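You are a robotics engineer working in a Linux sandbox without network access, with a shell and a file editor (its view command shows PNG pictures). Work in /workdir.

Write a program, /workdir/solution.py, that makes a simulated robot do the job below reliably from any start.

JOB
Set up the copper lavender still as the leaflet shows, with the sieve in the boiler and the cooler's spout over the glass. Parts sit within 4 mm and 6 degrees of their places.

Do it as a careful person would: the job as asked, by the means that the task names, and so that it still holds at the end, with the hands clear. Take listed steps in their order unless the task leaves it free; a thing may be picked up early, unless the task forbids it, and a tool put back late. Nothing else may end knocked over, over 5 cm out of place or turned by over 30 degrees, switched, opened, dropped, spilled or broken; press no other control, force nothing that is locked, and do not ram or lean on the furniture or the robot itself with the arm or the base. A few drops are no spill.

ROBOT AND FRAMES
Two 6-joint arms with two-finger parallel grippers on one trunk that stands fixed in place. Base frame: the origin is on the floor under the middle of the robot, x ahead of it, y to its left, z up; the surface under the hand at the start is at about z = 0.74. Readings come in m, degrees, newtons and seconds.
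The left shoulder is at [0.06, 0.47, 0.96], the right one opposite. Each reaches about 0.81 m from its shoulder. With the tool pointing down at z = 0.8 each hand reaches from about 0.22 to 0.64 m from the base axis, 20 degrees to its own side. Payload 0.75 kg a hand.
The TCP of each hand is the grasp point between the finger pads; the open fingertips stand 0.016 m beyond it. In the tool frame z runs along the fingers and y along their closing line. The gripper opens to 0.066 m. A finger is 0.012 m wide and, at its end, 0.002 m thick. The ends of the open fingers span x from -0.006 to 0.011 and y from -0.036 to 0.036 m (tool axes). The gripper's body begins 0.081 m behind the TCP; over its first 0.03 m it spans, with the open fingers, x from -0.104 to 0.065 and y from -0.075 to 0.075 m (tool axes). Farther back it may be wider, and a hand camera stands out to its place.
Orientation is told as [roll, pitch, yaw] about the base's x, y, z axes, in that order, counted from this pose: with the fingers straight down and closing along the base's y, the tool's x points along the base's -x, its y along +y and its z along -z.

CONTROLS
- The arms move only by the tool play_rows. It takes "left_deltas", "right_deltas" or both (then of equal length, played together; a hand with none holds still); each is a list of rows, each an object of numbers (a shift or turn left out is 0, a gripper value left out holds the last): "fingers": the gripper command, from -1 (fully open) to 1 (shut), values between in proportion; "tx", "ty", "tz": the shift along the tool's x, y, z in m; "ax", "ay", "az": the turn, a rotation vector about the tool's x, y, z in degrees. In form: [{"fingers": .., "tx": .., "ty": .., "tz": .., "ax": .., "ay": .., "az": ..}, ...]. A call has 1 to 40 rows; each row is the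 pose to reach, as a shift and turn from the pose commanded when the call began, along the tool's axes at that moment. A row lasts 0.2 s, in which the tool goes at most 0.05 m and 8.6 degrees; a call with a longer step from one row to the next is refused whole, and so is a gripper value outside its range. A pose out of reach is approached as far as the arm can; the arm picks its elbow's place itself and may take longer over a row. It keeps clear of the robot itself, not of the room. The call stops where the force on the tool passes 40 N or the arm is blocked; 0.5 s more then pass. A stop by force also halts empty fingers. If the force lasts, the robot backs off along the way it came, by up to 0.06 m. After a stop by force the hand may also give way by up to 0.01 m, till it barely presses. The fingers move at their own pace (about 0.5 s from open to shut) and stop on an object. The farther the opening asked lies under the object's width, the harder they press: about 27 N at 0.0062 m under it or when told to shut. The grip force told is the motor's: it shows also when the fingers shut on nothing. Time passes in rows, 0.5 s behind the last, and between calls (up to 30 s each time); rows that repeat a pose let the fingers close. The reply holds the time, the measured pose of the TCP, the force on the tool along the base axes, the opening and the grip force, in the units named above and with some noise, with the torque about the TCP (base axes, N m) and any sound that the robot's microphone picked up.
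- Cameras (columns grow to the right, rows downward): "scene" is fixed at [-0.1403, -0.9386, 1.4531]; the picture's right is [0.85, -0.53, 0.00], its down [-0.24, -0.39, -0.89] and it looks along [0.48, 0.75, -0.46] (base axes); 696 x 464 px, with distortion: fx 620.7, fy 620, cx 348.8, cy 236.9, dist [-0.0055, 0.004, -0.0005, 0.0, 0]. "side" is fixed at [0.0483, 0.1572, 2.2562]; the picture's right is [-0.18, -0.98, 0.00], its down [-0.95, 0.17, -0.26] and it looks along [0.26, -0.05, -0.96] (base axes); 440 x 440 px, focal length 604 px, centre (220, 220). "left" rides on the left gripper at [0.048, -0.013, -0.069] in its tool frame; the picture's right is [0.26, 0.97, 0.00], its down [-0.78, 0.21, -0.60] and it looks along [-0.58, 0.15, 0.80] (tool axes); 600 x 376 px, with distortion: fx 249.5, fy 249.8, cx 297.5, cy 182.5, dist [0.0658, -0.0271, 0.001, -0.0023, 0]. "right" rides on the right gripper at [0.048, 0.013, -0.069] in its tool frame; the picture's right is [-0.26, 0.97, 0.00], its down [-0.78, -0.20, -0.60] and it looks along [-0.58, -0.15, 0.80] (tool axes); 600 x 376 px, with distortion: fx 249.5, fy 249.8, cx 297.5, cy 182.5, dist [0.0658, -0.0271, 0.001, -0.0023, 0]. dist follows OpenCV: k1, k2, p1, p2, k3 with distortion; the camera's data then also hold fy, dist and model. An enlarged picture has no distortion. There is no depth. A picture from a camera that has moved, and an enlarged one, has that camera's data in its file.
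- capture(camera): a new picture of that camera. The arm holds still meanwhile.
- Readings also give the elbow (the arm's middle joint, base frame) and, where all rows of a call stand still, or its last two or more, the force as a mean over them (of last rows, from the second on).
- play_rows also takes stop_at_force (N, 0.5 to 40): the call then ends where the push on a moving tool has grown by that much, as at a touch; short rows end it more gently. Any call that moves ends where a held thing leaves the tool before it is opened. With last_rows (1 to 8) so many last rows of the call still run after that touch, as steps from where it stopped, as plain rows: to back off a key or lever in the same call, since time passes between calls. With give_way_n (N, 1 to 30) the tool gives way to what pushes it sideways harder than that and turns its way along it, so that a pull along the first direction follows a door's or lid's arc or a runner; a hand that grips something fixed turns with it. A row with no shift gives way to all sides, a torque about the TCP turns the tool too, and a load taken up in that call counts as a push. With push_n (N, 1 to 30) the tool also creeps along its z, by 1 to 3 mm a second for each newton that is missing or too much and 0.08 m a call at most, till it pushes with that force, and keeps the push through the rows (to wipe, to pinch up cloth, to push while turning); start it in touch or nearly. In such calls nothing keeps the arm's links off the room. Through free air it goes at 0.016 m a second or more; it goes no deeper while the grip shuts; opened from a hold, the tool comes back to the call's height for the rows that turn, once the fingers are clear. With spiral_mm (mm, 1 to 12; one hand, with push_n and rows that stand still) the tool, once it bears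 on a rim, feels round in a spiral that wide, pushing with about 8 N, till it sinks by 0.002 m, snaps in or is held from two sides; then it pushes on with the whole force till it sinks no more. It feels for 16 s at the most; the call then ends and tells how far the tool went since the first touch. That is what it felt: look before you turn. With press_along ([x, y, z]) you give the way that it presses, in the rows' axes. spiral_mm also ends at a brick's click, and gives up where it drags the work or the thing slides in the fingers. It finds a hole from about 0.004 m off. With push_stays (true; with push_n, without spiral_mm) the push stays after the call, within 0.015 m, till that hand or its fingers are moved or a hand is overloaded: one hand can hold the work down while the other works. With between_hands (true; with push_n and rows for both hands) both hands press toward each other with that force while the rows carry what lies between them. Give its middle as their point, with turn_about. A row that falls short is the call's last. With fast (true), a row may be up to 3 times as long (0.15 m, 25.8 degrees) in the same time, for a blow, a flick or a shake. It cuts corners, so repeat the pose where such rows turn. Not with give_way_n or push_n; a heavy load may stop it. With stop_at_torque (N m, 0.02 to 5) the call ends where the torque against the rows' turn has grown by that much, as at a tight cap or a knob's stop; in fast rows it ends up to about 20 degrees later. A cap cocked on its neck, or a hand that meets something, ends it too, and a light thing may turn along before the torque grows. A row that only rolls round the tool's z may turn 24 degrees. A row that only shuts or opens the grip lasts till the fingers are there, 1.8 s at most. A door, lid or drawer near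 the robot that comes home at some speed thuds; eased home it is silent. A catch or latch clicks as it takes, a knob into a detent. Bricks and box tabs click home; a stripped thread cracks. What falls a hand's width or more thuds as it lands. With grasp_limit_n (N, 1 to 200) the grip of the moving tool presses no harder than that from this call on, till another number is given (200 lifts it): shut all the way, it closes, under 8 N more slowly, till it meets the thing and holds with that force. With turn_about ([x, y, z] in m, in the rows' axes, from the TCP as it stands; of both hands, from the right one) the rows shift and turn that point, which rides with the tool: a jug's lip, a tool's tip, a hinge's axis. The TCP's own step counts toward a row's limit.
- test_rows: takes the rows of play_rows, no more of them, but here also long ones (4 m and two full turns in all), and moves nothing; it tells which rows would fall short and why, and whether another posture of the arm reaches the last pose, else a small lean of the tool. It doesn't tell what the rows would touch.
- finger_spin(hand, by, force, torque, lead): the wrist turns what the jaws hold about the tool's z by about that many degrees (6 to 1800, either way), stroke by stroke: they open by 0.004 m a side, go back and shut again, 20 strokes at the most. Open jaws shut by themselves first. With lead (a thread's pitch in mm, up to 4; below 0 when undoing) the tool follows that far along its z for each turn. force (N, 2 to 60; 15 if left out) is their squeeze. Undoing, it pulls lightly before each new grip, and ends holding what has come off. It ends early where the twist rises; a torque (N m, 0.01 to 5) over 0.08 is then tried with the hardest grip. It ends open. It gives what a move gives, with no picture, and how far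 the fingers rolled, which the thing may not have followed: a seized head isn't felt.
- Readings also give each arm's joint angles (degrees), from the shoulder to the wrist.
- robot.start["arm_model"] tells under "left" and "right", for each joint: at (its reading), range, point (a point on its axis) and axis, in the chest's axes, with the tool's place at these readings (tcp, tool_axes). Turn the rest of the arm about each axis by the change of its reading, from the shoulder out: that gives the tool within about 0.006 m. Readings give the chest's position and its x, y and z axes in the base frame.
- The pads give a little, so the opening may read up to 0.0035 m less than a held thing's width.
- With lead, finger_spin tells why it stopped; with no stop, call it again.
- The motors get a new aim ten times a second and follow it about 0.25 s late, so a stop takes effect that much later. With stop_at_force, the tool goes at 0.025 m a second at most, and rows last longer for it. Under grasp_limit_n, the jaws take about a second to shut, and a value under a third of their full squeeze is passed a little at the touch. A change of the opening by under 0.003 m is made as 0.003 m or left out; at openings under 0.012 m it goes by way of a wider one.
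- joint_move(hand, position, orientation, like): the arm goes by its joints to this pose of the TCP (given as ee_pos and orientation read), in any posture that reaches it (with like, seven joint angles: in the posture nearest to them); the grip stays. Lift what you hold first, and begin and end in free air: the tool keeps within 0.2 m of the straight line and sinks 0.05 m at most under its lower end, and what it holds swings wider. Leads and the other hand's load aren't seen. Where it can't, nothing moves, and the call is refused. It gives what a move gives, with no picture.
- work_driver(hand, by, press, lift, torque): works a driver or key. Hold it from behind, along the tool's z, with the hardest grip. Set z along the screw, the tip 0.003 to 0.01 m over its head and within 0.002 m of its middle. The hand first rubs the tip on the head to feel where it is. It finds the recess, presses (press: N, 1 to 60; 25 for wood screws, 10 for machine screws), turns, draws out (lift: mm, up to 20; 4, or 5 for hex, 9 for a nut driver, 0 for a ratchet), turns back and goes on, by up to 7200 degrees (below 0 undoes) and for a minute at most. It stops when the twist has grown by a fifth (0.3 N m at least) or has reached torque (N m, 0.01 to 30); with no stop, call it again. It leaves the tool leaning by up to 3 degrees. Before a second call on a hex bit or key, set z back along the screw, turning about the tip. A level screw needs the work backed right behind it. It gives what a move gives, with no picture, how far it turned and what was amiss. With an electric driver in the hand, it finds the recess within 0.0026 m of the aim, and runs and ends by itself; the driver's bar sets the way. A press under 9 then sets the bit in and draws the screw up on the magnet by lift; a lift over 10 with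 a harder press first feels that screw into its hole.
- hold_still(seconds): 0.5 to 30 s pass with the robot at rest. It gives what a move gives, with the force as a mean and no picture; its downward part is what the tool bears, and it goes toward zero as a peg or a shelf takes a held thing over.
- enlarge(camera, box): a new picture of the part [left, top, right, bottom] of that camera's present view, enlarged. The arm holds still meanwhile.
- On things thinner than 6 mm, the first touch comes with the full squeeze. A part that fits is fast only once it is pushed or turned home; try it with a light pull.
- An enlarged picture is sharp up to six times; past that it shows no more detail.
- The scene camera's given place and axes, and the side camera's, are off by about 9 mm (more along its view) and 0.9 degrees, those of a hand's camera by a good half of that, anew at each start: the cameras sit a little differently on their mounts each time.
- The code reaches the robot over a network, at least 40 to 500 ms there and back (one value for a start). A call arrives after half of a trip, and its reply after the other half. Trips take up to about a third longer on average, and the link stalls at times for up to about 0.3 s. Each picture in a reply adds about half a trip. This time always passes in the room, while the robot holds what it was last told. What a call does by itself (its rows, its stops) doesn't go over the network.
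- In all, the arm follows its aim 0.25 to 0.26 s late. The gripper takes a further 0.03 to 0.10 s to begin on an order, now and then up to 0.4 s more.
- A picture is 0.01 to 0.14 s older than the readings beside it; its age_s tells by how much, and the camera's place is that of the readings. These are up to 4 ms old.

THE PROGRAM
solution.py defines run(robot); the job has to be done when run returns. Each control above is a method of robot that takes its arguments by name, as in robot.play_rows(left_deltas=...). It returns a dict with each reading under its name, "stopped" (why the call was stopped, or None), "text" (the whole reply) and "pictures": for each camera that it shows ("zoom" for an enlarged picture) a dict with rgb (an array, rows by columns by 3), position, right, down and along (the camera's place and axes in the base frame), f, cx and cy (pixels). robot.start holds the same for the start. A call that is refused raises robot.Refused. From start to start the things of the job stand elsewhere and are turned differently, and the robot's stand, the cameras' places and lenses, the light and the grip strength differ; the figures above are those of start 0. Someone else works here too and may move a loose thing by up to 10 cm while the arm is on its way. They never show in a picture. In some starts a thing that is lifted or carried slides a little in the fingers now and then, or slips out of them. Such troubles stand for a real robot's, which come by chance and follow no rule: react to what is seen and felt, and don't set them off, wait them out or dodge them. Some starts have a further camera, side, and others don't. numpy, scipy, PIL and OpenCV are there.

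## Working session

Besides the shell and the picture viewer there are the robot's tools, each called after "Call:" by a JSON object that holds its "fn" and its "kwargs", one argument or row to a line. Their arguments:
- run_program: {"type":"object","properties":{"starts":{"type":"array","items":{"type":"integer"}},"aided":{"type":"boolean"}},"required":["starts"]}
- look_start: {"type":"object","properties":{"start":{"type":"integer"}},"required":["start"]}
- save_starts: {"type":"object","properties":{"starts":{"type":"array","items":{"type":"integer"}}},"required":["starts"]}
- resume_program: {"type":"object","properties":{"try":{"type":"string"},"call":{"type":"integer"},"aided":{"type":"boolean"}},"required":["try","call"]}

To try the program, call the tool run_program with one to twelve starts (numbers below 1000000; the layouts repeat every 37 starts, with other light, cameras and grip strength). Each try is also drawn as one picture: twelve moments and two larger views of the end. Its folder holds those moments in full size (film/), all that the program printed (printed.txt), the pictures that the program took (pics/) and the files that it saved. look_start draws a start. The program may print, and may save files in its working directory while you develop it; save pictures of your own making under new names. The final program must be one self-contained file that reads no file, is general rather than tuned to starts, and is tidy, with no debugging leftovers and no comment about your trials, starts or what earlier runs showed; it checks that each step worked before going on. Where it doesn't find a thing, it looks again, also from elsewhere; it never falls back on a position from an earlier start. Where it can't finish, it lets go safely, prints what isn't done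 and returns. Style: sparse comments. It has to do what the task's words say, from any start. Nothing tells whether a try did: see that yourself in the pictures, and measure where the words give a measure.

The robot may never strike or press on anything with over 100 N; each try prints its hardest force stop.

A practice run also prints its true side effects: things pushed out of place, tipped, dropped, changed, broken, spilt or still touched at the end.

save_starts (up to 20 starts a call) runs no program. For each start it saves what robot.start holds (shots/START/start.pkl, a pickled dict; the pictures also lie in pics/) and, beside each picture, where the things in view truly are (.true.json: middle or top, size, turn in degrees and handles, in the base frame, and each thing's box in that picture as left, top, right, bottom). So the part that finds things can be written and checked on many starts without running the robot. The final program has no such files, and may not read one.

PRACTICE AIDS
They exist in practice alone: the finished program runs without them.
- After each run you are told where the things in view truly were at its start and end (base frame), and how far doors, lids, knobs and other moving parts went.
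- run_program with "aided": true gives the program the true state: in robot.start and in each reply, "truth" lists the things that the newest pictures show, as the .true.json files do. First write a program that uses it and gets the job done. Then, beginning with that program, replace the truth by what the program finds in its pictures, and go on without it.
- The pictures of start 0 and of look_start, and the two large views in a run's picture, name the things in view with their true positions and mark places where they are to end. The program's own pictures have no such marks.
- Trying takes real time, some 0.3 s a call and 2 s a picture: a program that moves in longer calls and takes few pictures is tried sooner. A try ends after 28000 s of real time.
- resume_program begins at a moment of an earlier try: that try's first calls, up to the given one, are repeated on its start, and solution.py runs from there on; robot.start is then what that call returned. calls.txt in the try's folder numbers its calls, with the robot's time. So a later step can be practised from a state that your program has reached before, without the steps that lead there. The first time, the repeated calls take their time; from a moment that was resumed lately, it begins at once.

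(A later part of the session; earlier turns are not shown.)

```bash
cd /workdir; cat src/a_geom.py
```

```text
import math

import cv2
import numpy as np
from scipy.spatial import ConvexHull
from scipy.spatial.transform import Rotation

MM = 1e-3
DEG = math.pi / 180
EX, EY, EZ = np.eye(3)


# ---------------------------------------------------------------- poses

def unit(v):
    v = np.asarray(v, float)
    return v / np.maximum(np.linalg.norm(v, axis=-1, keepdims=True), 1e-12)


def norm(v):
    return np.linalg.norm(v, axis=-1)


def turn(v):
    return Rotation.from_rotvec(v).as_matrix()


def turn_of(R):
    return Rotation.from_matrix(R[..., :3, :3]).as_rotvec()


def pose(p=(0, 0, 0), R=np.eye(3)):
    p, R = np.asarray(p, float), np.asarray(R, float)
    T = np.zeros(np.broadcast_shapes(p.shape[:-1], R.shape[:-2]) + (4, 4))
    T[..., :3, :3], T[..., :3, 3], T[..., 3, 3] = R, p, 1
    return T


def inverse(T):
    Rt = np.swapaxes(T[..., :3, :3], -1, -2)
    return pose(-(Rt @ T[..., :3, 3:])[..., 0], Rt)


def carry(T, P):
    """Points P moved by the pose (or each of the poses) T."""
    P = np.asarray(P, float)
    if P.ndim == 1:
        return T[..., :3, :3] @ P + T[..., :3, 3]
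    return P @ np.swapaxes(T[..., :3, :3], -1, -2) + T[..., None, :3, 3]


def shifted(T, v):
    return pose(v) @ T


def nudged(T, d, pivot=np.zeros(3)):
    """T shifted by d[:3] and turned by d[3:] about its own point `pivot`."""
    R = turn(d[3:]) @ T[:3, :3]
    return pose(carry(T, pivot) + d[:3] - R @ pivot, R)


def difference(A, B, pivot=np.zeros(3)):
    """The nudge that takes B to A."""
    return np.r_[carry(A, pivot) - carry(B, pivot), turn_of(A[:3, :3] @ B[:3, :3].T)]


def swing(a, b):
    """The smallest rotation that takes direction a to direction b."""
    c = np.cross(a, b)
    if norm(c) < 1e-9 and a @ b < 0:
        return turn(math.pi * unit(np.cross(a, EX if abs(a[0]) < 0.9 else EY)))
    return turn(unit(c) * math.atan2(norm(c), a @ b))


def angle(a, b):
    return math.atan2(norm(np.cross(a, b)), np.dot(a, b))


# ---------------------------------------------------------------- solids
# outline() gives edge points, their tangents and outward normals, and which of them
# are outer contours; blocks() tells which sight lines are cut; pieces() gives convex
# clouds of points that together cover the solid.

class Turned:
    """A solid of revolution. Profile in mm, anticlockwise; a third entry 0 marks a blended corner."""

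    def __init__(self, profile, at=(0, 0, 0), paint=None, drawn=True, step=1.5):
        self.at, self.paint, self.drawn = np.array(at) * MM, paint, drawn
        self.a = a = np.array([p[:2] for p in profile], float) * MM
        self.e = e = np.roll(a, -1, 0) - a
        self.n = n = unit(np.c_[e[:, 1], -e[:, 0]])
        self.centre = self.at + EZ * (a[:, 1].max() + a[:, 1].min()) / 2
        self.radius = norm(a - [0, self.centre[2] - self.at[2]]).max()
        rings, walls = [], []
        for i, p in enumerate(profile):
            if p[0] > 0:
                k = max(10, int(2 * math.pi * round(p[0]) / step / 1.5))
                sharp = p[2] if len(p) > 2 else 1
                rings += [(i, 2 * math.pi * (j + 0.37 * i) / k, sharp) for j in range(k)]
            if abs(n[i, 0]) > 0.1 and a[i, 0] + e[i, 0] / 2 > 1e-6:
                k = int(norm(e[i]) / MM / step + 0.3)
                walls += [(i, (j + 0.5) / k, side) for j in range(k) for side in (-1, 1)]
        self.rings, self.walls = np.array(rings), np.array(walls).reshape(-1, 3)
        self.table = None

    def lift(self, rz, phi):
        return np.c_[rz[:, 0] * np.cos(phi), rz[:, 0] * np.sin(phi), rz[:, 1]]

    def outline(self, eye):
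        eye = eye - self.at
        i, phi, sharp = self.rings[:, 0].astype(int), self.rings[:, 1], self.rings[:, 2] > 0
        P = self.lift(self.a[i], phi)
        n1, n2 = self.lift(self.n[i - 1], phi), self.lift(self.n[i], phi)
        f1, f2 = ((eye - P) * n1).sum(1) > 0, ((eye - P) * n2).sum(1) > 0
        convex = (self.n[i - 1] * self.e[i]).sum(1) < 0
        rim = (f1 != f2) & convex
        ok = rim | (f1 & f2 & sharp)
        D = np.c_[-np.sin(phi), np.cos(phi), 0 * phi]
        j = self.walls[:, 0].astype(int)
        rz, n = self.a[j] + self.walls[:, 1:2] * self.e[j], self.n[j]
        c = (n[:, 0] * rz[:, 0] - n[:, 1] * (eye[2] - rz[:, 1])) / (n[:, 0] * math.hypot(*eye[:2]) + 1e-12)
        psi = math.atan2(eye[1], eye[0]) + self.walls[:, 2] * np.arccos(np.clip(c, -1, 1))
        seen = (np.abs(c) < 0.97) & (n[:, 0] > 0)
        return (np.r_[P, self.lift(rz, psi)] + self.at, np.r_[D, unit(self.lift(self.e[j], psi))],
                np.r_[unit(n1 + n2), self.lift(n, psi)], np.r_[rim, seen], np.r_[ok, seen])

    def blocks(self, P, eye):
        o, d = P - self.at, eye - P
        nr, nz = self.n[:, 0] + 1e-4 * (self.n[:, 0] == 0), self.n[:, 1]
        g = (nr * self.a[:, 0] + nz * self.a[:, 1]) - np.outer(o[:, 2], nz)
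        h = np.outer(d[:, 2], nz)
        A = np.outer((d[:, :2] ** 2).sum(1), nr ** 2) - h * h
        B = np.outer((o[:, :2] * d[:, :2]).sum(1), nr ** 2) + g * h
        C = np.outer((o[:, :2] ** 2).sum(1), nr ** 2) - g * g
        disc = B * B - A * C
        root, hit = np.sqrt(np.maximum(disc, 0)), False
        for sign in (-1, 1):
            t = (-B + sign * root) / (A + 1e-30)
            r, z = (g - h * t) / nr, o[:, 2:] + d[:, 2:] * t
            s = ((r - self.a[:, 0]) * self.e[:, 0] + (z - self.a[:, 1]) * self.e[:, 1]) / (self.e ** 2).sum(1)
            hit = hit | ((disc > 0) & (t > 0) & (t < 1) & (s >= 0) & (s <= 1) & (r > 1e-6))
        return hit.any(1)

    def distance(self, P):
        cell, pad = 0.4 * MM, 60 * MM
        low = self.a[:, 1].min() - pad
        if self.table is None:
            r, z = np.meshgrid(np.arange(0, self.a[:, 0].max() + pad, cell),
                               np.arange(low, self.a[:, 1].max() + pad, cell), indexing="ij")
            gap, inside = np.full(r.shape, 1.0), np.zeros(r.shape, bool)
            for (r0, z0), (er, ez) in zip(self.a, self.e):
                if r0 + er / 2 > 1e-6:
                    s = np.clip(((r - r0) * er + (z - z0) * ez) / (er * er + ez * ez), 0, 1)
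                    gap = np.minimum(gap, np.hypot(r - r0 - s * er, z - z0 - s * ez))
                    inside ^= ((z0 > z) != (z0 + ez > z)) & (r < r0 + er * (z - z0) / (ez or 1))
            self.table = np.where(inside, -gap, gap)
        Q = P - self.at
        i = np.minimum(np.hypot(Q[:, 0], Q[:, 1]) / cell + 0.5, self.table.shape[0] - 1)
        j = np.clip((Q[:, 2] - low) / cell + 0.5, 0, self.table.shape[1] - 1)
        return self.table[i.astype(int), j.astype(int)]

    def skin(self, step):
        rz = np.concatenate([a + np.outer(np.arange(k) / k, e) for a, e in zip(self.a, self.e)
                             for k in [int(norm(e) / step) + 1] if a[0] + e[0] / 2 > 1e-6])
        counts = (2 * math.pi * rz[:, 0] / step).astype(int) + 1
        phi = np.concatenate([2 * math.pi * np.arange(k) / k for k in counts])
        return self.lift(np.repeat(rz, counts, 0), phi) + self.at

    def pieces(self):
        phi = np.tile(np.arange(0, 360, 15) * DEG, 2)
        return [self.lift(np.repeat([a, a + e], 24, 0), phi) + self.at for a, e in zip(self.a, self.e)]


class Pipe:
    """A round tube along a line of points (mm)."""

    def __init__(self, points, r, paint=None, drawn=True, step=1.5):
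        points = np.array(points, float)
        s = np.r_[0, np.cumsum(norm(np.diff(points, axis=0)))]
        at = np.linspace(0, s[-1], int(round(s[-1] / step / 2)) * 2 + 1)
        self.line = np.stack([np.interp(at, s, c) for c in points.T], 1) * MM
        self.along = unit(np.gradient(self.line, axis=0))
        self.r, self.paint, self.drawn = r * MM, paint, drawn
        self.beads = self.line[::max(1, int(0.7 * r / step))]
        self.centre = (self.line.max(0) + self.line.min(0)) / 2
        self.radius = norm(self.line - self.centre).max() + self.r

    def outline(self, eye):
        v = eye - self.line
        across = v - self.along * (v * self.along).sum(1, keepdims=True)
        c = np.minimum(self.r / norm(across), 1)[:, None]
        side = unit(np.cross(self.along, across)) * np.sqrt(1 - c * c)
        N = np.r_[unit(across) * c + side, unit(across) * c - side]
        ok = np.tile(norm(across) > 0.4 * norm(v), 2)
        return np.tile(self.line, (2, 1)) + self.r * N, np.tile(self.along, (2, 1)), N, ok, ok

    def blocks(self, P, eye):
        d, b = unit(P - eye), self.beads - eye
        t = d @ b.T
        return (((b * b).sum(1) - t * t < self.r ** 2) & (t > 0) & (t < norm(P - eye)[:, None])).any(1)

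    def distance(self, P):
        d2 = (P * P).sum(1)[:, None] - 2 * P @ self.beads.T + (self.beads ** 2).sum(1)
        return np.sqrt(np.maximum(d2.min(1), 0)) - self.r

    def skin(self, step):
        k = max(1, int(step / norm(self.line[1] - self.line[0])))
        line, along = self.line[::k], self.along[::k]
        u = unit(np.cross(along, unit([0.31, 0.83, 0.46])))
        v = np.cross(along, u)
        return np.concatenate([line + self.r * (u * math.cos(a) + v * math.sin(a))
                               for a in np.arange(0, 360, 60) * DEG])

    def pieces(self):
        rings = np.swapaxes(self.skin(0.006).reshape(6, -1, 3), 0, 1)
        return [np.r_[a, b] for a, b in zip(rings, rings[1:])]


class Hull:
    """The convex hull of some corners (mm)."""

    def __init__(self, corners, paint=None, drawn=True, step=3.0):
        self.corners = V = np.array(corners, float) * MM
        self.paint, self.drawn = paint, drawn
        hull = ConvexHull(V)
        self.faces = hull.simplices
        self.planes = np.unique(hull.equations.round(7), axis=0)
        self.centre = (V.max(0) + V.min(0)) / 2
        self.radius = norm(V - self.centre).max()
        rows = []
        for f, others in enumerate(hull.neighbors if drawn else []):
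            for k, g in enumerate(others):
                n1, n2 = hull.equations[f, :3], hull.equations[g, :3]
                if f < g and n1 @ n2 < 0.999:
                    a, b = V[np.delete(hull.simplices[f], k)]
                    m = int(norm(b - a) / MM / step) + 1
                    rows += [np.r_[a + (b - a) * (j + 0.5) / m, unit(b - a), n1, n2] for j in range(m)]
        self.edges = np.array(rows).reshape(-1, 4, 3).transpose(1, 0, 2)

    def outline(self, eye):
        P, D, n1, n2 = self.edges
        f1, f2 = ((eye - P) * n1).sum(1) > 0, ((eye - P) * n2).sum(1) > 0
        return P, D, unit(n1 + n2), f1 != f2, (f1 != f2) | (f1 & f2 & ((n1 * n2).sum(1) < 0.8))

    def blocks(self, P, eye):
        g = P @ self.planes[:, :3].T + self.planes[:, 3]
        h = (eye - P) @ self.planes[:, :3].T + 1e-15
        t = -g / h
        enter, leave = np.where(h < 0, t, 0).max(1), np.where(h > 0, t, 1).min(1)
        return np.maximum(enter, 0) < np.minimum(leave, 1)

    def distance(self, P):
        return (P @ self.planes[:, :3].T + self.planes[:, 3]).max(1)

    def skin(self, step):
        out = []
        for a, b, c in self.corners[self.faces]:
            k = int(max(norm(b - a), norm(c - a), norm(c - b)) / step * 2) + 1
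            i, j = np.nonzero(np.add.outer(np.arange(k + 1), np.arange(k + 1)) <= k)
            out.append(a + np.outer(i / k, b - a) + np.outer(j / k, c - a))
        return np.r_[self.corners, thinned(np.concatenate(out), step)]

    def pieces(self):
        return [self.skin(self.radius / 2)]


def box(xs, ys, zs, **kw):
    return Hull([(x, y, z) for x in xs for y in ys for z in zs], **kw)


def thinned(P, step):
    return P[np.unique(np.round(P / step).astype(int), axis=0, return_index=True)[1]]


class Shape:
    def __init__(self, *solids):
        self.solids = solids
        self.skins, self.sketches = {}, {}
        P = self.skin(max(0.005, max(s.radius for s in solids) / 8))
        self.low, self.high = P.min(0), P.max(0)
        self.centre = (self.low + self.high) / 2
        self.radius = norm(P - self.centre).max() + MM
        self.corners = thinned(P[ConvexHull(P).vertices], 0.005)

    def blocks(self, P, eye):
        out = np.zeros(len(P), bool)
        d = P - eye
        length = norm(d)
        for s in self.solids:
            c = s.centre - eye
            t = np.clip(d @ c / length ** 2, 0, 1)
            near = (norm(d * t[:, None] - c) < s.radius) & ~out
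            if near.any():
                out[near] = s.blocks(P[near], eye)
        return out

    def distance(self, P, far=0.05):
        out = np.full(len(P), far)
        for s in self.solids:
            near = ((P - s.centre) ** 2).sum(1) < (s.radius + far) ** 2
            if near.any():
                out[near] = np.minimum(out[near], s.distance(P[near]))
        return out

    def skin(self, step):
        if step not in self.skins:
            self.skins[step] = np.concatenate([s.skin(step) for s in self.solids])
        return self.skins[step]
```

```bash
cd /workdir; cat src/b_shapes.py
```

```text
# ---------------------------------------------------------------- the kit (mm)

TABLE_Z = 0.74
TRIPOD, PEDESTAL, GLASS_RING = (18, 65), (18, -70), (-40, -70)


def placed(x, y, z, yaw=0):
    return pose(np.array([x, y, z]) * MM, turn(EZ * yaw * DEG))


def arc(x, z, r, start, end):
    return [(x + r * math.cos(a), 0, z + r * math.sin(a)) for a in np.linspace(start, end, 7) * DEG]


def post(r, top, at):
    return Turned([(0, 12), (r, 12), (r, top), (0, top)], (*at, 0))


def leg(a):
    x, y = math.cos(a * DEG), math.sin(a * DEG)
    return Pipe([(TRIPOD[0] + r * x, TRIPOD[1] + r * y, z) for r, z in ((42.2, 62), (49.7, 17))], 2.75)


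def plug(x, z):
    return Turned([(0, 0), (4.5, 0), (6, 1.5), (6, 12), (9, 12), (9, 15.8), (0, 15.8)], (x, 0, z))


def helix():
    t = np.linspace(0, 5.9, 150)
    return Pipe(np.c_[19 * np.cos(2 * math.pi * t), 19 * np.sin(2 * math.pi * t), 7.4 + 8.7 * t], 2.35, step=2)


BOARD = Shape(box((-159.8, 159.8), (-339.8, 339.8), (0.2, 11.8), step=5),
              post(12.8, 26, (-20, -290)), post(12.8, 64, (115, -290)), post(11.8, 28, (-110, -285)))
STAND = Shape(
    box((-74.6, 74.6), (-129.6, 129.6), (0.4, 15.6)), leg(0), leg(110), leg(-110),
    Turned([(21.8, 16), (25.8, 16, 0), (25.8, 20), (23.2, 20), (21.8, 18.5, 0)], (*TRIPOD, 0)),
    Turned([(18.8, 16), (22.8, 16, 0), (22.8, 20), (20.3, 20), (18.8, 18.5, 0)], (*GLASS_RING, 0)),
    Turned([(33.7, 62.3), (43.8, 62.3), (43.8, 68.1), (35.7, 68.1), (33.7, 66.1)], (*TRIPOD, 0)),
    Turned([(0, 16), (15.9, 16), (6.8, 24), (6.8, 76), (30.8, 76), (30.8, 87.2), (28.7, 87.2), (26.7, 85.2),
            (26.7, 81), (0, 81)], (*PEDESTAL, 0)))
STAND_ON_BOARD = placed(10, 0, 12)
NECK_ON_POSTS = placed(-20, -290, 14)
EASELS = Shape(Hull([(x, y, z) for x, z in ((176, 0), (215, 285), (450, 285), (450, 0)) for y in (-520, 620)],
                    drawn=False))


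class Kind:
    """A part: it sits at `seat` on the thing named `on`, `depth` deep, and balances about `balance`.
    Each grip is (radius, middle, axis, how far along the fingers it lies, cost)."""

    def __init__(self, solids, on, seat, depth, balance, grips, round=True):
        self.shape, self.on, self.seat, self.depth = Shape(*solids), on, seat, depth * MM
        self.balance, self.grips, self.round = np.array(balance) * MM, grips, round


def girth(r, z, reach=9, cost=0.0):
    return r, (0, 0, z), EZ, reach, cost


KIT = {
    "spirit burner": Kind(
        [Turned([(0, 0), (20, 0), (21, 1), (21, 18), (16, 23), (6, 23), (5, 28), (2.8, 28), (2.2, 34), (0, 34)])],
        "stand", placed(*TRIPOD, 16), 4, (0, 0, 11),
        [girth(21, 11), girth(5.5, 26.5, 14, 0.5), girth(2.6, 31.5, 13.5, 2.0)]),
    "collecting glass": Kind(
        [Turned([(0, 0), (17, 0), (18, 1.5), (18, 48), (15, 48), (15, 4), (0, 4)])],
        "stand", placed(*GLASS_RING, 16), 4, (0, 0, 21), [girth(18, 36), girth(18, 24, cost=0.3)]),
    "boiler": Kind(
        [Turned([(0, 0), (31, 0), (33, 2), (33, 4), (40.2, 6.9, 0), (43.6, 13, 0), (43.6, 27, 0), (40.1, 38.2, 0),
                 (27.9, 46.3), (27.9, 64.2), (25.5, 64.2), (24.1, 62.5), (24.1, 50.2), (18, 50.2), (18, 47, 0),
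                 (30, 30, 0), (30, 5, 0), (0, 5)])],
        "stand", placed(*TRIPOD, 64), 4, (0, 0, 27), [girth(28, 56, 11)]),
    "sieve": Kind(
        [Turned([(0, 0), (21.6, 0), (22.9, 1.5), (22.9, 2.8), (2.9, 2.8), (2.9, 19), (5, 19), (6.5, 20.6),
                 (6.5, 32, 0), (5, 33.8), (0, 33.8)])],
        "boiler", placed(0, 0, 50), 14, (0, 0, 9), [girth(6.5, 26.5, 10)]),
    "column": Kind(
        [Turned([(21.4, 0), (22, 0), (23.4, 1.6), (23.4, 8), (27.8, 8), (27.8, 24), (28.4, 27, 0), (27.8, 30),
                 (27.8, 46.1), (25.5, 46.1), (24.1, 44.4), (24.1, 8.2), (21.4, 8.2)])],
        "boiler", placed(0, 0, 56), 28, (0, 0, 23), [girth(28, 34), girth(28, 23, cost=0.3)]),
    "onion head": Kind(
        [Turned([(0, 8.2), (21.6, 8.2), (21.6, 0), (22, 0), (23.4, 1.4), (23.4, 8), (27.8, 8), (27.8, 11.2, 0),
                 (31.1, 18.3, 0), (31.1, 26, 0), (25.2, 35.8, 0), (14.7, 42, 0), (10.8, 44.3), (10.8, 60.2),
                 (8.6, 60.2), (6.6, 58.2), (6.6, 44.3), (0, 44.3)])],
        "column", placed(0, 0, 38), 8, (0, 0, 24), [girth(11, 52.5, 10), girth(31, 22, 11, 2.5)]),
    "cooler": Kind(
        [Turned([(0, 0), (24.5, 0), (25.9, 1.4), (25.9, 69.8), (26.8, 70.9, 0), (26.1, 72.2), (23.8, 72.2),
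                 (22.6, 70.4), (22.6, 4), (0, 4)]),
         Pipe([(24, 0, 15.7), (43.5, 0, 14.1), (48, 0, 9.4), (49.7, 0, 1.9)], 2.4)],
        "stand", placed(*PEDESTAL, 81, 180), 6, (1, 0, 32), [girth(26, 58), girth(26, 40, cost=0.4)], round=False),
    "cooling coil": Kind(
        [Turned([(0, 0), (20.1, 0), (21.3, 1.8), (21.3, 4), (3.8, 4), (3.8, 65.5), (8.7, 65.5, 0), (10.85, 68.4, 0),
                 (10.85, 78.6), (10.85, 94.3), (8.5, 94.3), (6.6, 92.2), (6.6, 78.2), (0, 78.2)]), helix()],
        "cooler", placed(0, 0, 4), 68, (0, 0, 42), [girth(11, 84), girth(21.3, 42, cost=0.8)]),
    "swan neck": Kind(
        [Pipe([(0, 0, 15)] + arc(12.5, 55.7, 12.5, 180, 93) + arc(127, 66.5, 8, 93, 0) + [(135, 0, 53)], 5.4),
         plug(0, 0), plug(135, 38),
         Turned([(0, 79), (6.6, 79, 0), (6.6, 96), (4.6, 96), (3.2, 94.2), (3.2, 80), (0, 80)], (105, 0, 0))],
        "cooling coil", None, 12, (62, 0, 60),
        [(5.4, (x, 0, 67.6 + 0.054 * x), unit([1, 0, 0.054]), 8, cost) for x, cost in ((62, 0), (44, 1), (80, 1))],
        round=False),
    "thermometer": Kind(
        [Turned([(0, 0), (1, 0), (2.5, 2.5), (2.5, 14), (14, 14), (15, 15.2), (15, 24.6, 0), (14.1, 26.1), (0, 26.1)])],
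        "swan neck", placed(105, 0, 82), 14, (0, 0, 19), [girth(15, 20, 11)]),
}


# ---------------------------------------------------------------- the hand (mm, tool axes)

FULL_OPENING = 0.066
PAD_X = 4.0
FINGER_SECTIONS = [(16, (-0.7, 9.2), (0.05, 1.8)), (-40, (-20.8, 20.5), (5.6, 26.4))]


def finger(side):
    blade = [(x, side * y, z) for z, xs, ys in FINGER_SECTIONS for x in xs for y in ys]
    root = [(x, side * y, z) for x, z in ((-22, -39), (21.5, -39), (29, -49), (29, -57), (22, -72), (-30, -72))
            for y in (4, 32)]
    return Shape(Hull(blade, step=1.0), Hull(root, drawn=False))


def finger_points(side):
    out = []
    for back in (0, 3, 6, 10, 14, 19, 24, 30, 36, 43, 50, 58, 67, 77):
        x0, x1 = -0.7 - 0.36 * back, 9.2 + 0.29 * back
        y0, y1 = 0.1 * back, min(1.8 + 0.44 * back, 30)
        out += [(x0 + a * (x1 - x0), side * (y0 + b * (y1 - y0)), 16 - back, 0)
                for a in (0, 0.5, 1) for b in (0, 0.5, 1) if (a, b) != (0.5, 0.5)]
    return np.array(out) * MM


FINGERS = {side: finger(side) for side in (-1, 1)}
FINGER_BALLS = {side: finger_points(side) for side in (-1, 1)}
PALM_BALLS = np.array(
    [(x, y, -90, 17) for x in (-12, 14) for y in range(-66, 67, 22)]
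    + [(x, y, z, 15) for x in (38, 57) for y in (-15, 15) for z in (-77, -95)]
    + [(x, y, z, 17) for x in (-42, -70, -97) for y in (-14, 14) for z in (-102, -126)]
    + [(0, 0, z, 44) for z in (-125, -150, -175, -200)]) * MM


def hand_balls(opening):
    """Balls (x, y, z, radius) that fill the hand."""
    return np.concatenate([PALM_BALLS] + [b + [0, side * opening / 2, 0, 0] for side, b in FINGER_BALLS.items()])
```

```bash
cd /workdir; cat src/c_vision.py
```

```text
# ---------------------------------------------------------------- fitting shapes to pictures

def spread(shift, tilt, spin=None, height=None):
    """A covariance for a nudge, from deviations in mm and degrees."""
    height = shift if height is None else height
    spin = tilt if spin is None else spin
    return np.diag(np.r_[np.array([shift, shift, height]) * MM, np.array([tilt, tilt, spin]) * DEG] ** 2)


class Frame:
    """A pose within a parent frame, with how well it is known."""

    def __init__(self, T, parent=None, cov=None, pivot=np.zeros(3)):
        self.T, self.parent, self.cov, self.pivot = T, parent, cov, pivot

    def world(self):
        return self.T if self.parent is None else self.parent.world() @ self.T

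    def chain(self):
        return [self] + (self.parent.chain() if self.parent else [])

    def slopes(self, P, G):
        """How G . P changes as this frame is nudged, for world points P that ride with it."""
        R = self.parent.world()[:3, :3] if self.parent else np.eye(3)
        return np.c_[G @ R, np.cross(P - carry(self.world(), self.pivot), G) @ R]


class Body(Frame):
    def __init__(self, name, shape, T, parent=None, cov=None):
        super().__init__(T, parent, cov, shape.centre)
        self.name, self.shape = name, shape

    def centre(self):
        return carry(self.world(), self.shape.centre)


def camera_pose(pic):
    R = np.stack([pic["right"], pic["down"], pic["along"]], 1)
    return pose(pic["position"], Rotation.from_matrix(R).as_matrix())


class View:
    """One picture, taken by the camera at `frame`."""

    def __init__(self, pic, frame):
        self.frame, self.rgb = frame, np.asarray(pic["rgb"])
        self.f = np.array([pic["f"], pic.get("fy", pic["f"])])
        self.c = np.array([pic["cx"], pic["cy"]]) - PIXEL_ORIGIN
        self.dist = np.array(pic.get("dist", np.zeros(5)), float)
        self.size = np.array(self.rgb.shape[1::-1])
        self.smooth = cv2.GaussianBlur(self.rgb.astype(np.float32), (0, 0), 0.7)
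        gx = cv2.Scharr(self.smooth, -1, 1, 0, scale=1 / 32)
        gy = cv2.Scharr(self.smooth, -1, 0, 1, scale=1 / 32)
        self.tensor = np.dstack([(gx * gx).sum(2), (gx * gy).sum(2), (gy * gy).sum(2)])
        self.screens = []

    def eye(self):
        return self.frame.world()[:3, 3]

    def project(self, P):
        Q = carry(inverse(self.frame.world()), P)
        return np.where(Q[..., 2:] > 0.01, self.on_picture(Q[..., :2] / np.maximum(Q[..., 2:], 1e-3)), -1e4)

    def on_picture(self, xy):
        if self.dist.any():
            x, y = np.moveaxis(xy / np.maximum(norm(xy)[..., None] / 4, 1), -1, 0)
            k1, k2, p1, p2, k3 = self.dist.tolist()
            r2 = np.minimum(x * x + y * y, 2.6)
            s = 1 + r2 * (k1 + r2 * (k2 + r2 * k3))
            xy = np.stack([x * s + 2 * p1 * x * y + p2 * (r2 + 2 * x * x),
                           y * s + 2 * p2 * x * y + p1 * (r2 + 2 * y * y)], -1)
        return np.clip(xy * self.f + self.c, -8e3, 8e3)

    def inside(self, uv, margin=3):
        return ((uv > margin) & (uv < self.size - 1 - margin)).all(-1)

    def faces(self, body):
        """Whether some of the body may lie in the picture."""
        c = carry(inverse(self.frame.world()), body.centre())
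        low, high = -self.c / self.f, (self.size - self.c) / self.f
        sides = unit([(1, 0, -low[0]), (0, 1, -low[1]), (-1, 0, high[0]), (0, -1, high[1])])
        return (sides @ c > -body.shape.radius).all()

    def sample(self, image, uv):
        uv = uv.astype(np.float32).reshape(len(uv), -1, 2)
        return cv2.remap(image, uv, None, cv2.INTER_LINEAR, borderMode=cv2.BORDER_REPLICATE)

    def hidden(self, P, bodies):
        out, eye = np.zeros(len(P), bool), self.eye()
        for b in list(bodies) + self.screens:
            live = ~out
            if live.any() and self.faces(b):
                Ti = inverse(b.world())
                out[live] = b.shape.blocks(carry(Ti, P[live]), carry(Ti, eye))
        return out


PIXEL_ORIGIN = 0.5


class Edges:
    """The edge points that a body should show in a view, and the picture's edges near each."""

    def __init__(self, view, body, others, reach, spacing=3.0):
        self.view, self.body = view, body
        W, eye = body.world(), view.eye()
        rows, first = [], 0
        for k, s in enumerate(body.shape.solids):
            if s.drawn:
                P, D, N, rim, ok = s.outline(carry(inverse(W), eye))
                rows.append(np.c_[P, D, N, rim, first + np.arange(len(P)), np.full(len(P), k)][ok])
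                first += len(P)
        rows = np.concatenate(rows)
        P, D, N = carry(W, rows[:, :3]), rows[:, 3:6] @ W[:3, :3].T, rows[:, 6:9] @ W[:3, :3].T
        uv = view.project(P)
        t = view.project(P + 1e-4 * D) - uv
        keep = np.nonzero(view.inside(uv) & (norm(np.cross(D, unit(P - eye))) > 0.15))[0]
        self.expected = len(keep)
        if len(keep):
            lifted = P[keep] + 0.3 * MM * N[keep] + 1.2 * MM * unit(eye - P[keep])
            keep = keep[~view.hidden(lifted, [body] + [b for b in others if b is not body])]
        if len(keep):
            keep = keep[np.argsort(-rows[keep, 9], kind="stable")]
            cells = np.floor(uv[keep] / spacing).astype(int) @ [1, 4096]
            keep = keep[np.unique(cells, return_index=True)[1]]
        self.P, self.uv, self.rim = P[keep], uv[keep], rows[keep, 9] > 0
        self.index, self.solid = rows[keep, 10].astype(int), rows[keep, 11].astype(int)
        self.count = len(keep)
        if not self.count:
            return
        n = unit(t[keep])[:, ::-1] * [1, -1]
        G = np.stack([((view.project(self.P + 1e-5 * e) - self.uv) * n).sum(1) / 1e-5 for e in np.eye(3)], 1)
        sign = np.where((G * N[keep]).sum(1) < 0, -1.0, 1.0)[:, None]
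        self.n, self.G = n * sign, G * sign
        self.blur = np.hypot(1, 0.2 * MM * norm(G))[:, None]
        self.read(reach)

    def read(self, reach):
        self.reach = reach = int(reach)
        steps = np.arange(-reach - 1, reach + 2)
        at = self.uv[:, None] + steps[:, None] * self.n[:, None]
        J = self.view.sample(self.view.tensor, at)
        nx, ny = self.n[:, :1], self.n[:, 1:]
        across = np.maximum(J[..., 0] * nx * nx + 2 * J[..., 1] * nx * ny + J[..., 2] * ny * ny, 0)
        g = np.sqrt(across)
        a, b, c = g[:, :-2], g[:, 1:-1], g[:, 2:]
        aligned = (across / (J[..., 0] + J[..., 2] + 1.0))[:, 1:-1] ** 6
        peak = (b > a) & (b >= c) & self.view.inside(at[:, 1:-1], 1)
        bend = np.maximum(2 * b - a - c, 1e-6)
        self.strength = np.where(peak, aligned * b * b / (b * b + 50) * bend / (bend + 0.6), 0)
        self.offset = steps[1:-1] + np.where(peak, 0.5 * (c - a) / bend, 0)

    def slopes(self, free):
        mine, cameras = self.body.chain(), self.view.frame.chain()
        return np.concatenate([((f in mine) - (f in cameras)) * f.slopes(self.P, self.G) for f in free], 1)

    def support(self, width=0.9):
        """For each point, how clear an edge lies on it (0 to 1)."""
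        if not self.count:
            return np.zeros(0)
        return (self.strength * np.exp(-0.5 * (self.offset / self.blur / width) ** 2)).max(1)


def stacked_cov(free):
    C = np.zeros((6 * len(free), 6 * len(free)))
    for k, f in enumerate(free):
        C[6 * k:6 * k + 6, 6 * k:6 * k + 6] = f.cov + 1e-14 * np.eye(6)
    return C


def search(J, strength, weight, L, start, rng):
    """The likeliest nudge within the prior (L L') by repeated sampling; J gives pixels per nudge."""
    reach = strength.shape[1] // 2
    A = J @ L
    scale = np.linalg.svd(A, compute_uv=False)[0] / math.sqrt(len(A))
    rows = np.arange(len(A)) * strength.shape[1]
    H = A.T @ A / len(A)
    z = np.r_[np.zeros((1, len(L))), rng.standard_normal((2500, len(L)))]
    shift = J @ start
    width = float(np.clip(scale / 3, 1.0, 5.0))
    while True:
        k = np.arange(-int(2.5 * width), int(2.5 * width) + 1)
        table = np.zeros_like(strength)
        padded = np.pad(strength, ((0, 0), (k[-1], k[-1])))
        for j in k:
            np.maximum(table, padded[:, k[-1] + j:][:, :table.shape[1]] * math.exp(-0.5 * (j / width) ** 2), out=table)
        table[:, [0, -1]] = 0
        table = (table * weight[:, None]).astype(np.float32).ravel()
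        step = np.linalg.cholesky(np.linalg.inv(np.eye(len(L)) * 2 + H * (3 / width ** 2)))
        for _ in range(3):
            at = np.clip(z @ A.T + shift + reach + 0.5, 0, 2 * reach).astype(np.int32) + rows
            score = table[at].sum(1) * 0.35 - 0.5 * (z * z).sum(1)
            best = z[np.argsort(-score)[:40]]
            z = np.r_[best, np.repeat(best, 20, 0) + rng.standard_normal((800, len(L))) @ step.T]
        if width <= 1.0:
            return start + L @ best[0]
        width = max(1.0, width / 1.8)


def fit(views, bodies, free, others=(), wide=True, rounds=3, keep=True, guess=()):
    """Moves the frames in `free` till the bodies' edges lie on the pictures'. Returns the edges."""
    rng = np.random.default_rng(0)
    prior, C = [f.T.copy() for f in free], stacked_cov(free)
    info, L = np.linalg.inv(C), np.linalg.cholesky(C)
    for f, T in zip(free, guess):
        f.T = T
    scene = list(bodies) + [b for b in others if b not in bodies]
    H = info
    for k in range(rounds + 1):
        edges = [e for v in views for b in bodies if v.faces(b) for e in [Edges(v, b, scene, 4)] if e.count]
        if not edges or k == rounds:
            break
        J = np.concatenate([e.slopes(free) for e in edges])
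        back = np.concatenate([difference(T, f.T, f.pivot) for T, f in zip(prior, free)])
        d = np.zeros(len(C))
        weight = np.concatenate([np.where(e.rim, 1.0, 0.7) for e in edges])
        blur = np.concatenate([e.blur for e in edges])
        if wide and k == 0:
            reach = np.clip(3 * np.percentile(norm(J @ L), 90) + 3, 5, 90)
            for e in edges:
                e.read(reach)
        strength = np.concatenate([e.strength for e in edges])
        offset = np.concatenate([e.offset for e in edges])
        if wide and k == 0:
            pick = rng.permutation(len(J))[:500]
            d = search(J[pick], strength[pick], weight[pick] * len(J) / len(pick), L, back, rng)
        top = np.argsort(-strength * np.exp(-0.5 * ((offset - (J @ d)[:, None]) / 3) ** 2), 1)[:, :3]
        strength, offset = np.take_along_axis(strength, top, 1), np.take_along_axis(offset, top, 1)
        for width in (1.6, 1.3, 1.0, 1.0, 0.8, 0.8) if k < rounds - 1 else (1.0, 0.8, 0.7, 0.7, 0.7):
            p = strength * np.exp(-0.5 * ((offset - (J @ d)[:, None]) / blur / width) ** 2)
            p *= (weight / (p.sum(1) + 0.15))[:, None] / (EDGE_NOISE * blur) ** 2
            H = info + J.T @ (J * p.sum(1)[:, None])
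            d = np.linalg.solve(H, info @ back + J.T @ (p * offset).sum(1))
        for i, f in enumerate(free):
            f.T = nudged(f.T, d[6 * i:6 * i + 6], f.pivot)
    if keep:
        C = np.linalg.inv(H)
        for i, f in enumerate(free):
            f.cov = C[6 * i:6 * i + 6, 6 * i:6 * i + 6]
    return edges


EDGE_NOISE = 1.5


def agreement(edges, body=None):
    """The mean edge support of a body's points, and their number."""
    s = [e.support() for e in edges if body is None or e.body is body]
    s = np.concatenate(s) if s else np.zeros(0)
    return (float(s.mean()) if len(s) else 0.0), len(s)
```

```bash
cd /workdir; cat src/c_wfind.py; cat src/d_arm.py
```

```text
# ---------------------------------------------------------------- finding shapes anywhere in pictures

def sphere(n):
    z = 1 - (2 * np.arange(n) + 1) / n
    a = np.arange(n) * math.pi * (3 - math.sqrt(5))
    return np.c_[np.sqrt(1 - z * z) * np.cos(a), np.sqrt(1 - z * z) * np.sin(a), z]


SIGHTS = sphere(260)
SLANTS = 8


def sketch(shape, k):
    """Some edge points and their tangents, as seen from the direction SIGHTS[k]."""
    if k not in shape.sketches:
        eye = shape.centre + SIGHTS[k] * 0.4
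        P, D, N, rim, ok = (np.concatenate(x) for x in zip(*[s.outline(eye) for s in shape.solids if s.drawn]))
        ok = np.nonzero(ok & (norm(np.cross(D, SIGHTS[k])) > 0.2))[0]
        ok = ok[~shape.blocks(P[ok] + 0.3 * MM * N[ok] + 1.2 * MM * SIGHTS[k], eye)]
        ok = ok[np.argsort(~rim[ok], kind="stable")]
        cells = np.round(P[ok] @ swing(EZ, SIGHTS[k])[:, :2] / (2.5 * MM)).astype(int) @ [1, 4096]
        ok = np.sort(ok[np.unique(cells, return_index=True)[1]])
        ok = np.repeat(ok, 1 + rim[ok])
        ok = ok[np.linspace(0, len(ok) - 1, 48).astype(int)]
        shape.sketches[k] = np.r_[P[ok], D[ok]].astype(np.float32)
    return shape.sketches[k]


def silhouette(view, body, image, value, grow):
    W = body.world()
    for solid in body.shape.solids:
        pieces = solid.pieces() if view.faces(body) else []
        for P in pieces:
            uv = view.project(carry(W, P))
            uv = uv[uv[:, 0] > -9e3]
            if len(uv) > 2:
                hull = cv2.convexHull(np.round(uv).astype(np.int32))
                cv2.fillConvexPoly(image, hull, value)
                cv2.polylines(image, [hull], True, value, grow)


class EdgeMap:
    """A view's edges by slant, without those that known things account for."""

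    def __init__(self, view, distance, backdrop=(), covers=()):
        self.view, self.scale = view, view.f[0] / distance
        xx, xy, yy = np.moveaxis(view.tensor, 2, 0)
        slant = 0.5 * np.arctan2(2 * xy, xx - yy)
        b = np.sqrt((xx + yy) / 2 + np.hypot((xx - yy) / 2, xy))
        grid = np.dstack(np.meshgrid(*map(np.arange, view.size)))
        step = np.dstack([np.cos(slant), np.sin(slant)])
        a, c = view.sample(b, grid - step), view.sample(b, grid + step)
        bend = np.maximum(2 * b - a - c, 0)
        strength = ((b >= a) & (b >= c)) * b * b / (b * b + 50) * bend / (bend + 0.6)
        for body in backdrop:
            edges = Edges(view, body, backdrop, 1, 1.5)
            for uv in np.round(edges.uv).astype(int):
                cv2.circle(strength, tuple(uv.tolist()), 2, 0, -1)
        self.open = np.ones(b.shape, np.float32)
        for body in list(covers) + view.screens:
            silhouette(view, body, self.open, 0, 4)
        self.open[[0, -1]] = self.open[:, [0, -1]] = 0
        self.strength = (strength * self.open).astype(np.float32)
        self.layers = [self.strength * np.cos(slant - math.pi * (k / SLANTS + 0.5)) ** 12 for k in range(SLANTS)]
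        self.fields = {}

    def field(self, slack):
        """Per slant, how much better than chance an edge within `slack` of each pixel is."""
        if slack not in self.fields:
            r = max(slack * self.scale, 1.0)
            disc = cv2.getStructuringElement(cv2.MORPH_ELLIPSE, (2 * int(r * 0.8 + 0.5) + 1,) * 2)
            near = [cv2.GaussianBlur(cv2.dilate(layer, disc), (0, 0), r / 2) for layer in self.layers]
            chance = cv2.blur(sum(near) / SLANTS, (int(2 * r + 0.012 * self.scale),) * 2)
            self.fields[slack] = ((np.array(near) - 0.7 * chance) * self.open).astype(np.float32)
        return self.fields[slack]

    def pixels(self, uv):
        x, y = np.moveaxis(np.clip(uv + 0.5, 0, self.view.size - 1).astype(np.int32), -1, 0)
        return y, x

    def match(self, shape, T, slack):
        """For each pose: the summed response of the shape's sketch, and how much of it is in sight."""
        view, out = self.view, np.zeros((2, len(T)))
        live = np.nonzero(view.inside(view.project(carry(T, shape.centre)), -0.5 * shape.radius * self.scale))[0]
        for rows in np.array_split(live, len(live) // 1500 + 1) if len(live) else []:
            M = (inverse(view.frame.world()) @ T[rows]).astype(np.float32)
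            sights, which = np.unique(((inverse(M)[:, :3, 3] - shape.centre) @ SIGHTS.T).argmax(1), return_inverse=True)
            Q = np.array([sketch(shape, k) for k in sights])[which] @ np.swapaxes(M[:, :3, :3], 1, 2)
            P, D = Q[:, :48] + M[:, None, :3, 3], Q[:, 48:]
            xy = P[..., :2] / np.maximum(P[..., 2:], 1e-3)
            t = D[..., :2] - xy * D[..., 2:]
            k = np.rint(np.arctan2(t[..., 1], t[..., 0]) * (SLANTS / math.pi)).astype(np.int32) % SLANTS
            y, x = self.pixels(view.on_picture(xy))
            out[:, rows] = self.field(slack)[k, y, x].mean(1), self.open[y, x].mean(1)
        return out


def likeness(maps, shape, T, slack):
    response, seen = sum(m.match(shape, T, slack) for m in maps)
    return response / (seen + 0.25 + 0.05 * len(maps))


def jittered(T, copies, deviation, pivot, rng):
    T = np.repeat(T, copies, 0)
    d = rng.standard_normal((len(T), 6)) * deviation
    d[::copies] = 0
    R = turn(d[:, 3:]) @ T[:, :3, :3]
    return pose(carry(T, pivot) + d[:, :3] - R @ pivot, R)


def distinct(T, score, shape, cell, most, round=False):
    """The best poses, at most one from each cell of places and turns."""
    order = np.argsort(-score)[:60 * most]
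    axes = T[order, :3, 2] if round else np.c_[T[order, :3, 2], T[order, :3, 0]]
    key = np.c_[carry(T[order], shape.centre) / cell, axes * 1.5]
    return order[np.sort(np.unique(np.round(key), axis=0, return_index=True)[1])[:most]]


def hunt(maps, shape, T, slacks, rng, round=False, weights=np.ones(6), most=80):
    """Narrows many guessed poses down to the likeliest few."""
    for slack, finer in zip(slacks, slacks[1:] + slacks[-1:]):
        T = T[distinct(T, likeness(maps, shape, T, slack), shape, 0.015, most, round)]
        for size in (0.7, 0.4):
            T = jittered(T, 24, np.r_[[slack] * 3, [slack / shape.radius] * 3] * size * weights, shape.centre, rng)
            score = likeness(maps, shape, T, finer).reshape(-1, 24)
            T = T[score.argmax(1) + 24 * np.arange(len(score))]
        most //= 2
    score = score.max(1)
    best = distinct(T, score, shape, 0.02, most, round)
    return T[best], score[best]
# ---------------------------------------------------------------- arms
# Joint vectors leave out the reading's idle third joint and count the left arm's rolls like the right's.

UPPER_ARM = np.array([0.0595, 0, 0.3])
FOREARM, WRIST_TO_TCP = 0.3, 0.1997
JOINT_LOW = np.array([-150, -95, 37, -160, 9, -170]) * DEG
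JOINT_HIGH = np.array([150, 65, 165, 160, 121, 170]) * DEG
FINGERS_DOWN = np.diag([-1.0, 1.0, -1.0])
FRICTION = np.array([0.12, 0.85, 0.52, 0.22, 0.36, 0.25]) * DEG
SOFTNESS = np.array([0, 0.13, 0.11, 0.8, 0.45, 1.0]) * DEG


class Trouble(Exception):
    """A step did not go as planned."""


def about(axis, a):
    a = np.asarray(a, float)
    i, j = (axis + 1) % 3, (axis + 2) % 3
    R = np.zeros(a.shape + (3, 3))
    R[..., axis, axis] = 1
    R[..., i, i] = R[..., j, j] = np.cos(a)
    R[..., j, i], R[..., i, j] = np.sin(a), -np.sin(a)
    return R


def links(q):
    """Elbow, wrist, tool pose and joint axes at the joints q, seen from the shoulder."""
    R, turns, axes = np.eye(3), [], []
    for k, axis in enumerate((2, 1, 1, 2, 1, 2)):
        R = R @ about(axis, q[..., k])
        turns.append(R)
        axes.append(R[..., axis])
    elbow = turns[1] @ UPPER_ARM
    wrist = elbow + turns[2][..., 2] * FOREARM
    return elbow, wrist, pose(wrist + R[..., 2] * WRIST_TO_TCP, R), np.stack(axes, -2)


def joints_for(T):
    """Joints for tool poses seen from the shoulder, with the elbow up and the wrist bent."""
    w = T[..., :3, 3] - WRIST_TO_TCP * T[..., :3, 2]
    upper, lean = norm(UPPER_ARM), math.atan2(UPPER_ARM[0], UPPER_ARM[2])
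    c = ((w * w).sum(-1) - upper ** 2 - FOREARM ** 2) / (2 * upper * FOREARM)
    bend = np.arccos(np.clip(c, -1, 1))
    q1 = np.arctan2(w[..., 1], w[..., 0])
    q2 = (np.arctan2(norm(w[..., :2]), w[..., 2]) - lean
          - np.arctan2(FOREARM * np.sin(bend), upper + FOREARM * np.cos(bend)))
    M = np.swapaxes(about(2, q1) @ about(1, q2 + lean + bend), -1, -2) @ T[..., :3, :3]
    return np.stack([q1, q2, lean + bend, np.arctan2(M[..., 1, 2], M[..., 0, 2]),
                     np.arccos(np.clip(M[..., 2, 2], -1, 1)), np.arctan2(M[..., 2, 1], -M[..., 2, 0])], -1)


def weight_on(q):
    """Roughly the torque that the arm's own weight puts on each joint."""
    elbow, wrist, T, axes = links(q)
    hand = 0.9 * (0.075 * T[..., :3, 2] - 0.012 * T[..., :3, 0])
    forearm = hand + 1.35 * (wrist - elbow)
    whole = forearm + 2.36 * elbow
    return (np.cross(np.stack([whole, whole, forearm, hand, hand, hand], -2), -9.8 * EZ) * axes).sum(-1)


def hand_turn(heading, tilt, spin=0.0):
    """Tool axes with the fingers leaning from straight down towards `heading`."""
    return about(2, heading) @ about(1, -np.asarray(tilt)) @ about(2, spin) @ FINGERS_DOWN


def between(A, B, shares):
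    """Poses on the straight way from A to B."""
    d = difference(B, A) * np.asarray(shares)[:, None]
    return pose(A[:3, 3] + d[:, :3], turn(d[:, 3:]) @ A[:3, :3])


def offset(x):
    return pose(x[..., :3], turn(x[..., 3:6]))


class Arm:
    """One arm. Its readings are some degrees off, so a model of their errors is learnt from its camera:
    joint offsets, give under weight, the shoulder's place, the tool's, and a part that drifts as it moves."""

    DRIFT = np.r_[[0.7 * MM] * 3, [0.2 * DEG] * 3]
    ERRORS = np.r_[np.array([3.5, 1.5, 1.5, 3.5, 3.5, 3.5]) * DEG, np.array([0, 0.15, 0.25, 0.7, 0.7, 0.7]) * DEG,
                   np.array([40, 40, 7]) * MM, np.array([0.5, 0.5, 0.5]) * DEG,
                   np.array([2.5, 2.5, 2.5]) * MM, np.array([0.5, 0.5, 0.5]) * DEG, DRIFT]

    def __init__(self, robot, name):
        self.robot, self.name, self.side = robot, name, 1 if name == "left" else -1
        start = robot.start
        self.shoulder = np.array(start["chest position"]) + start["arm_model"][name]["point"][1]
        self.x, self.P = np.zeros(len(self.ERRORS)), np.diag(self.ERRORS ** 2)
        self.push = {1: np.zeros(6), -1: np.zeros(6)}
        self.command = self.reading(start)
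        self.q, self.held = joints_for(self.command), None
        self.told_mount = inverse(shifted(self.command, self.shoulder)) @ camera_pose(start["pictures"][name])
        self.mount = Frame(self.told_mount.copy(), cov=spread(5, 0.5))
        self.aim_opening = FULL_OPENING
        self.take(start)

    def reading(self, reply):
        R = Rotation.from_euler("xyz", reply[self.name + "_orientation"], degrees=True).as_matrix()
        return pose(reply[self.name + "_ee_pos"] - self.shoulder, R @ FINGERS_DOWN)

    def take(self, reply):
        self.opening = reply[self.name + "_gripper_width"]
        self.squeeze = reply[self.name + "_grasp_force"]
        self.moved_to(joints_for(self.reading(reply)))

    def moved_to(self, q):
        kept = math.exp(-0.02 - norm(q - self.q) / (25 * DEG))
        decay = np.r_[np.ones(24), [kept] * 6]
        self.x, self.P = self.x * decay, self.P * np.outer(decay, decay)
        self.P[24:, 24:] += np.diag(self.DRIFT ** 2 * (1 - kept ** 2))
        self.q = q
        self.renew()

    def renew(self):
        T = self.place(self.q)
        near = self.place(self.q, self.x + 1e-6 * np.eye(len(self.x)))
        self.slopes = np.c_[near[:, :3, 3] - T[:3, 3], turn_of(near[:, :3, :3] @ T[:3, :3].T)].T / 1e-6
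        self.tool = Frame(T, cov=self.slopes @ self.P @ self.slopes.T)
        if self.held:
            self.held.parent = self.tool

    def learn(self, seen):
        """Takes in the tool's pose and spread as fitted to a picture."""
        before = self.x
        for _ in range(3):
            gain = self.P @ self.slopes.T @ np.linalg.inv(self.tool.cov)
            self.x = before + gain @ (difference(seen.T, self.tool.T) + self.slopes @ (self.x - before))
            rest = np.eye(len(before)) - gain @ self.slopes
            self.renew()
        self.P = rest @ self.P @ rest.T + gain @ seen.cov @ gain.T
        self.renew()

    def place(self, q, x=None):
        """Where the tool truly is at the read joints q."""
        x = self.x if x is None else x
        T = links(q + x[..., :6] + x[..., 6:12] * weight_on(q))[2]
        return shifted(offset(x[..., 12:18]) @ T @ offset(x[..., 18:24] + x[..., 24:]), self.shoulder)

    def joints(self, T):
        """The joints to read with the tool truly at T."""
        x = self.x
        q = joints_for(inverse(offset(x[12:18])) @ shifted(T, -self.shoulder) @ inverse(offset(x[18:24] + x[24:])))
        stretched = q[..., 2] < 11.3 * DEG
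        q = q - x[:6]
        q = q - x[6:12] * weight_on(q - x[6:12] * weight_on(q))
        q[..., 2] = np.where(stretched, 0, q[..., 2])
        return q

    def fingers(self, tool=None):
        return [Body("finger", FINGERS[s], pose(EY * s * self.opening / 2), tool or self.tool) for s in (-1, 1)]

    def play(self, commands, openings=None):
        """Plays commanded poses, splitting steps that are too long for a row."""
        rows, last = [], self.command
        for k, T in enumerate(commands):
            d = difference(T, last)
            n = int(max(norm(d[:3]) / 0.048, norm(d[3:]) / (8.2 * DEG))) + 1
            self.aim_opening = self.aim_opening if openings is None else openings[k]
            rows += [(M, self.aim_opening) for M in between(last, T, np.arange(1, n + 1) / n)]
            last = T
        for k in range(0, len(rows), 40):
            deltas = []
            for T, opening in rows[k:k + 40]:
                D = inverse(self.command) @ T
                values = np.r_[D[:3, 3], turn_of(D) / DEG, np.clip(1 - 2 * opening / FULL_OPENING, -1, 1)]
                deltas.append(dict(zip(("tx", "ty", "tz", "ax", "ay", "az", "fingers"), values.tolist())))
            reply = self.robot.play_rows(**{self.name + "_deltas": deltas})
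            self.command = T
            self.take(reply)
            if reply["stopped"]:
                self.command = self.reading(reply)
                raise Trouble(f"the {self.name} arm stopped: {reply['stopped']}")

    def follow(self, Q, free=True):
        """Moves through the joint rows Q. Each joint's command leads it by its friction and then relaxes;
        in free air the lead is corrected by how far off the joint ends."""
        Q = np.r_[self.q[None], Q]
        steps = np.diff(Q, axis=0)
        ways = np.sign(steps) * (np.abs(steps).sum(0) > 0.02 * DEG)
        ways = np.r_[ways[:1], ways, ways[-1:], ways[-1:], np.zeros((1, 6))]
        Q = np.r_[Q, Q[-1:], Q[-1:], Q[-1:]]
        lead = ways * FRICTION + (1 + ways) / 2 * self.push[1] + (1 - ways) / 2 * self.push[-1]
        self.play(links(Q - SOFTNESS * weight_on(Q) + lead)[2])
        if free:
            miss = np.clip(Q[-1] - self.q, -0.5 * DEG, 0.5 * DEG)
            for way in (1, -1):
                self.push[way] = np.clip(self.push[way] + 0.6 * miss * (ways[-2] == way), -1.5 * DEG, 1.5 * DEG)

    def go(self, T, speed=0.1, free=True):
        """Moves the tool straight to T."""
        d = difference(T, self.tool.T)
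        n = int(max(norm(d[:3]), norm(d[3:]) * 0.2) / speed / 0.2) + 1
        s = np.arange(1, n + 1) / n
        Q = self.joints(between(self.tool.T, T, s if n < 3 else (1 - np.cos(math.pi * s)) / 2))
        if (Q[:, 2] < 16 * DEG).any() or np.abs(np.diff(np.r_[self.q[None], Q], axis=0)).max() > 1:
            raise Trouble(f"the {self.name} arm can't go straight there")
        self.follow(Q, free)

    def set_opening(self, opening, step=0.008):
        n = int(abs(opening - self.opening) / step) + 1
        self.play([self.command] * (n + 1), np.r_[np.linspace(self.opening, opening, n + 1)[1:], opening])

    def jump(self, T):
        """Goes to T by the robot's own joint move, which also tells what is commanded."""
        q = np.insert(self.joints(T), 2, 0) / DEG * (np.array([-1, 1, 1, 1, -1, 1, -1]) if self.side > 0 else 1)
        angles = Rotation.from_matrix(T[:3, :3] @ FINGERS_DOWN).as_euler("xyz", degrees=True)
        self.take(self.robot.joint_move(hand=self.name, position=T[:3, 3].tolist(), orientation=angles.tolist(),
                                        like=q.tolist()))
        self.command = shifted(T, -self.shoulder)
```

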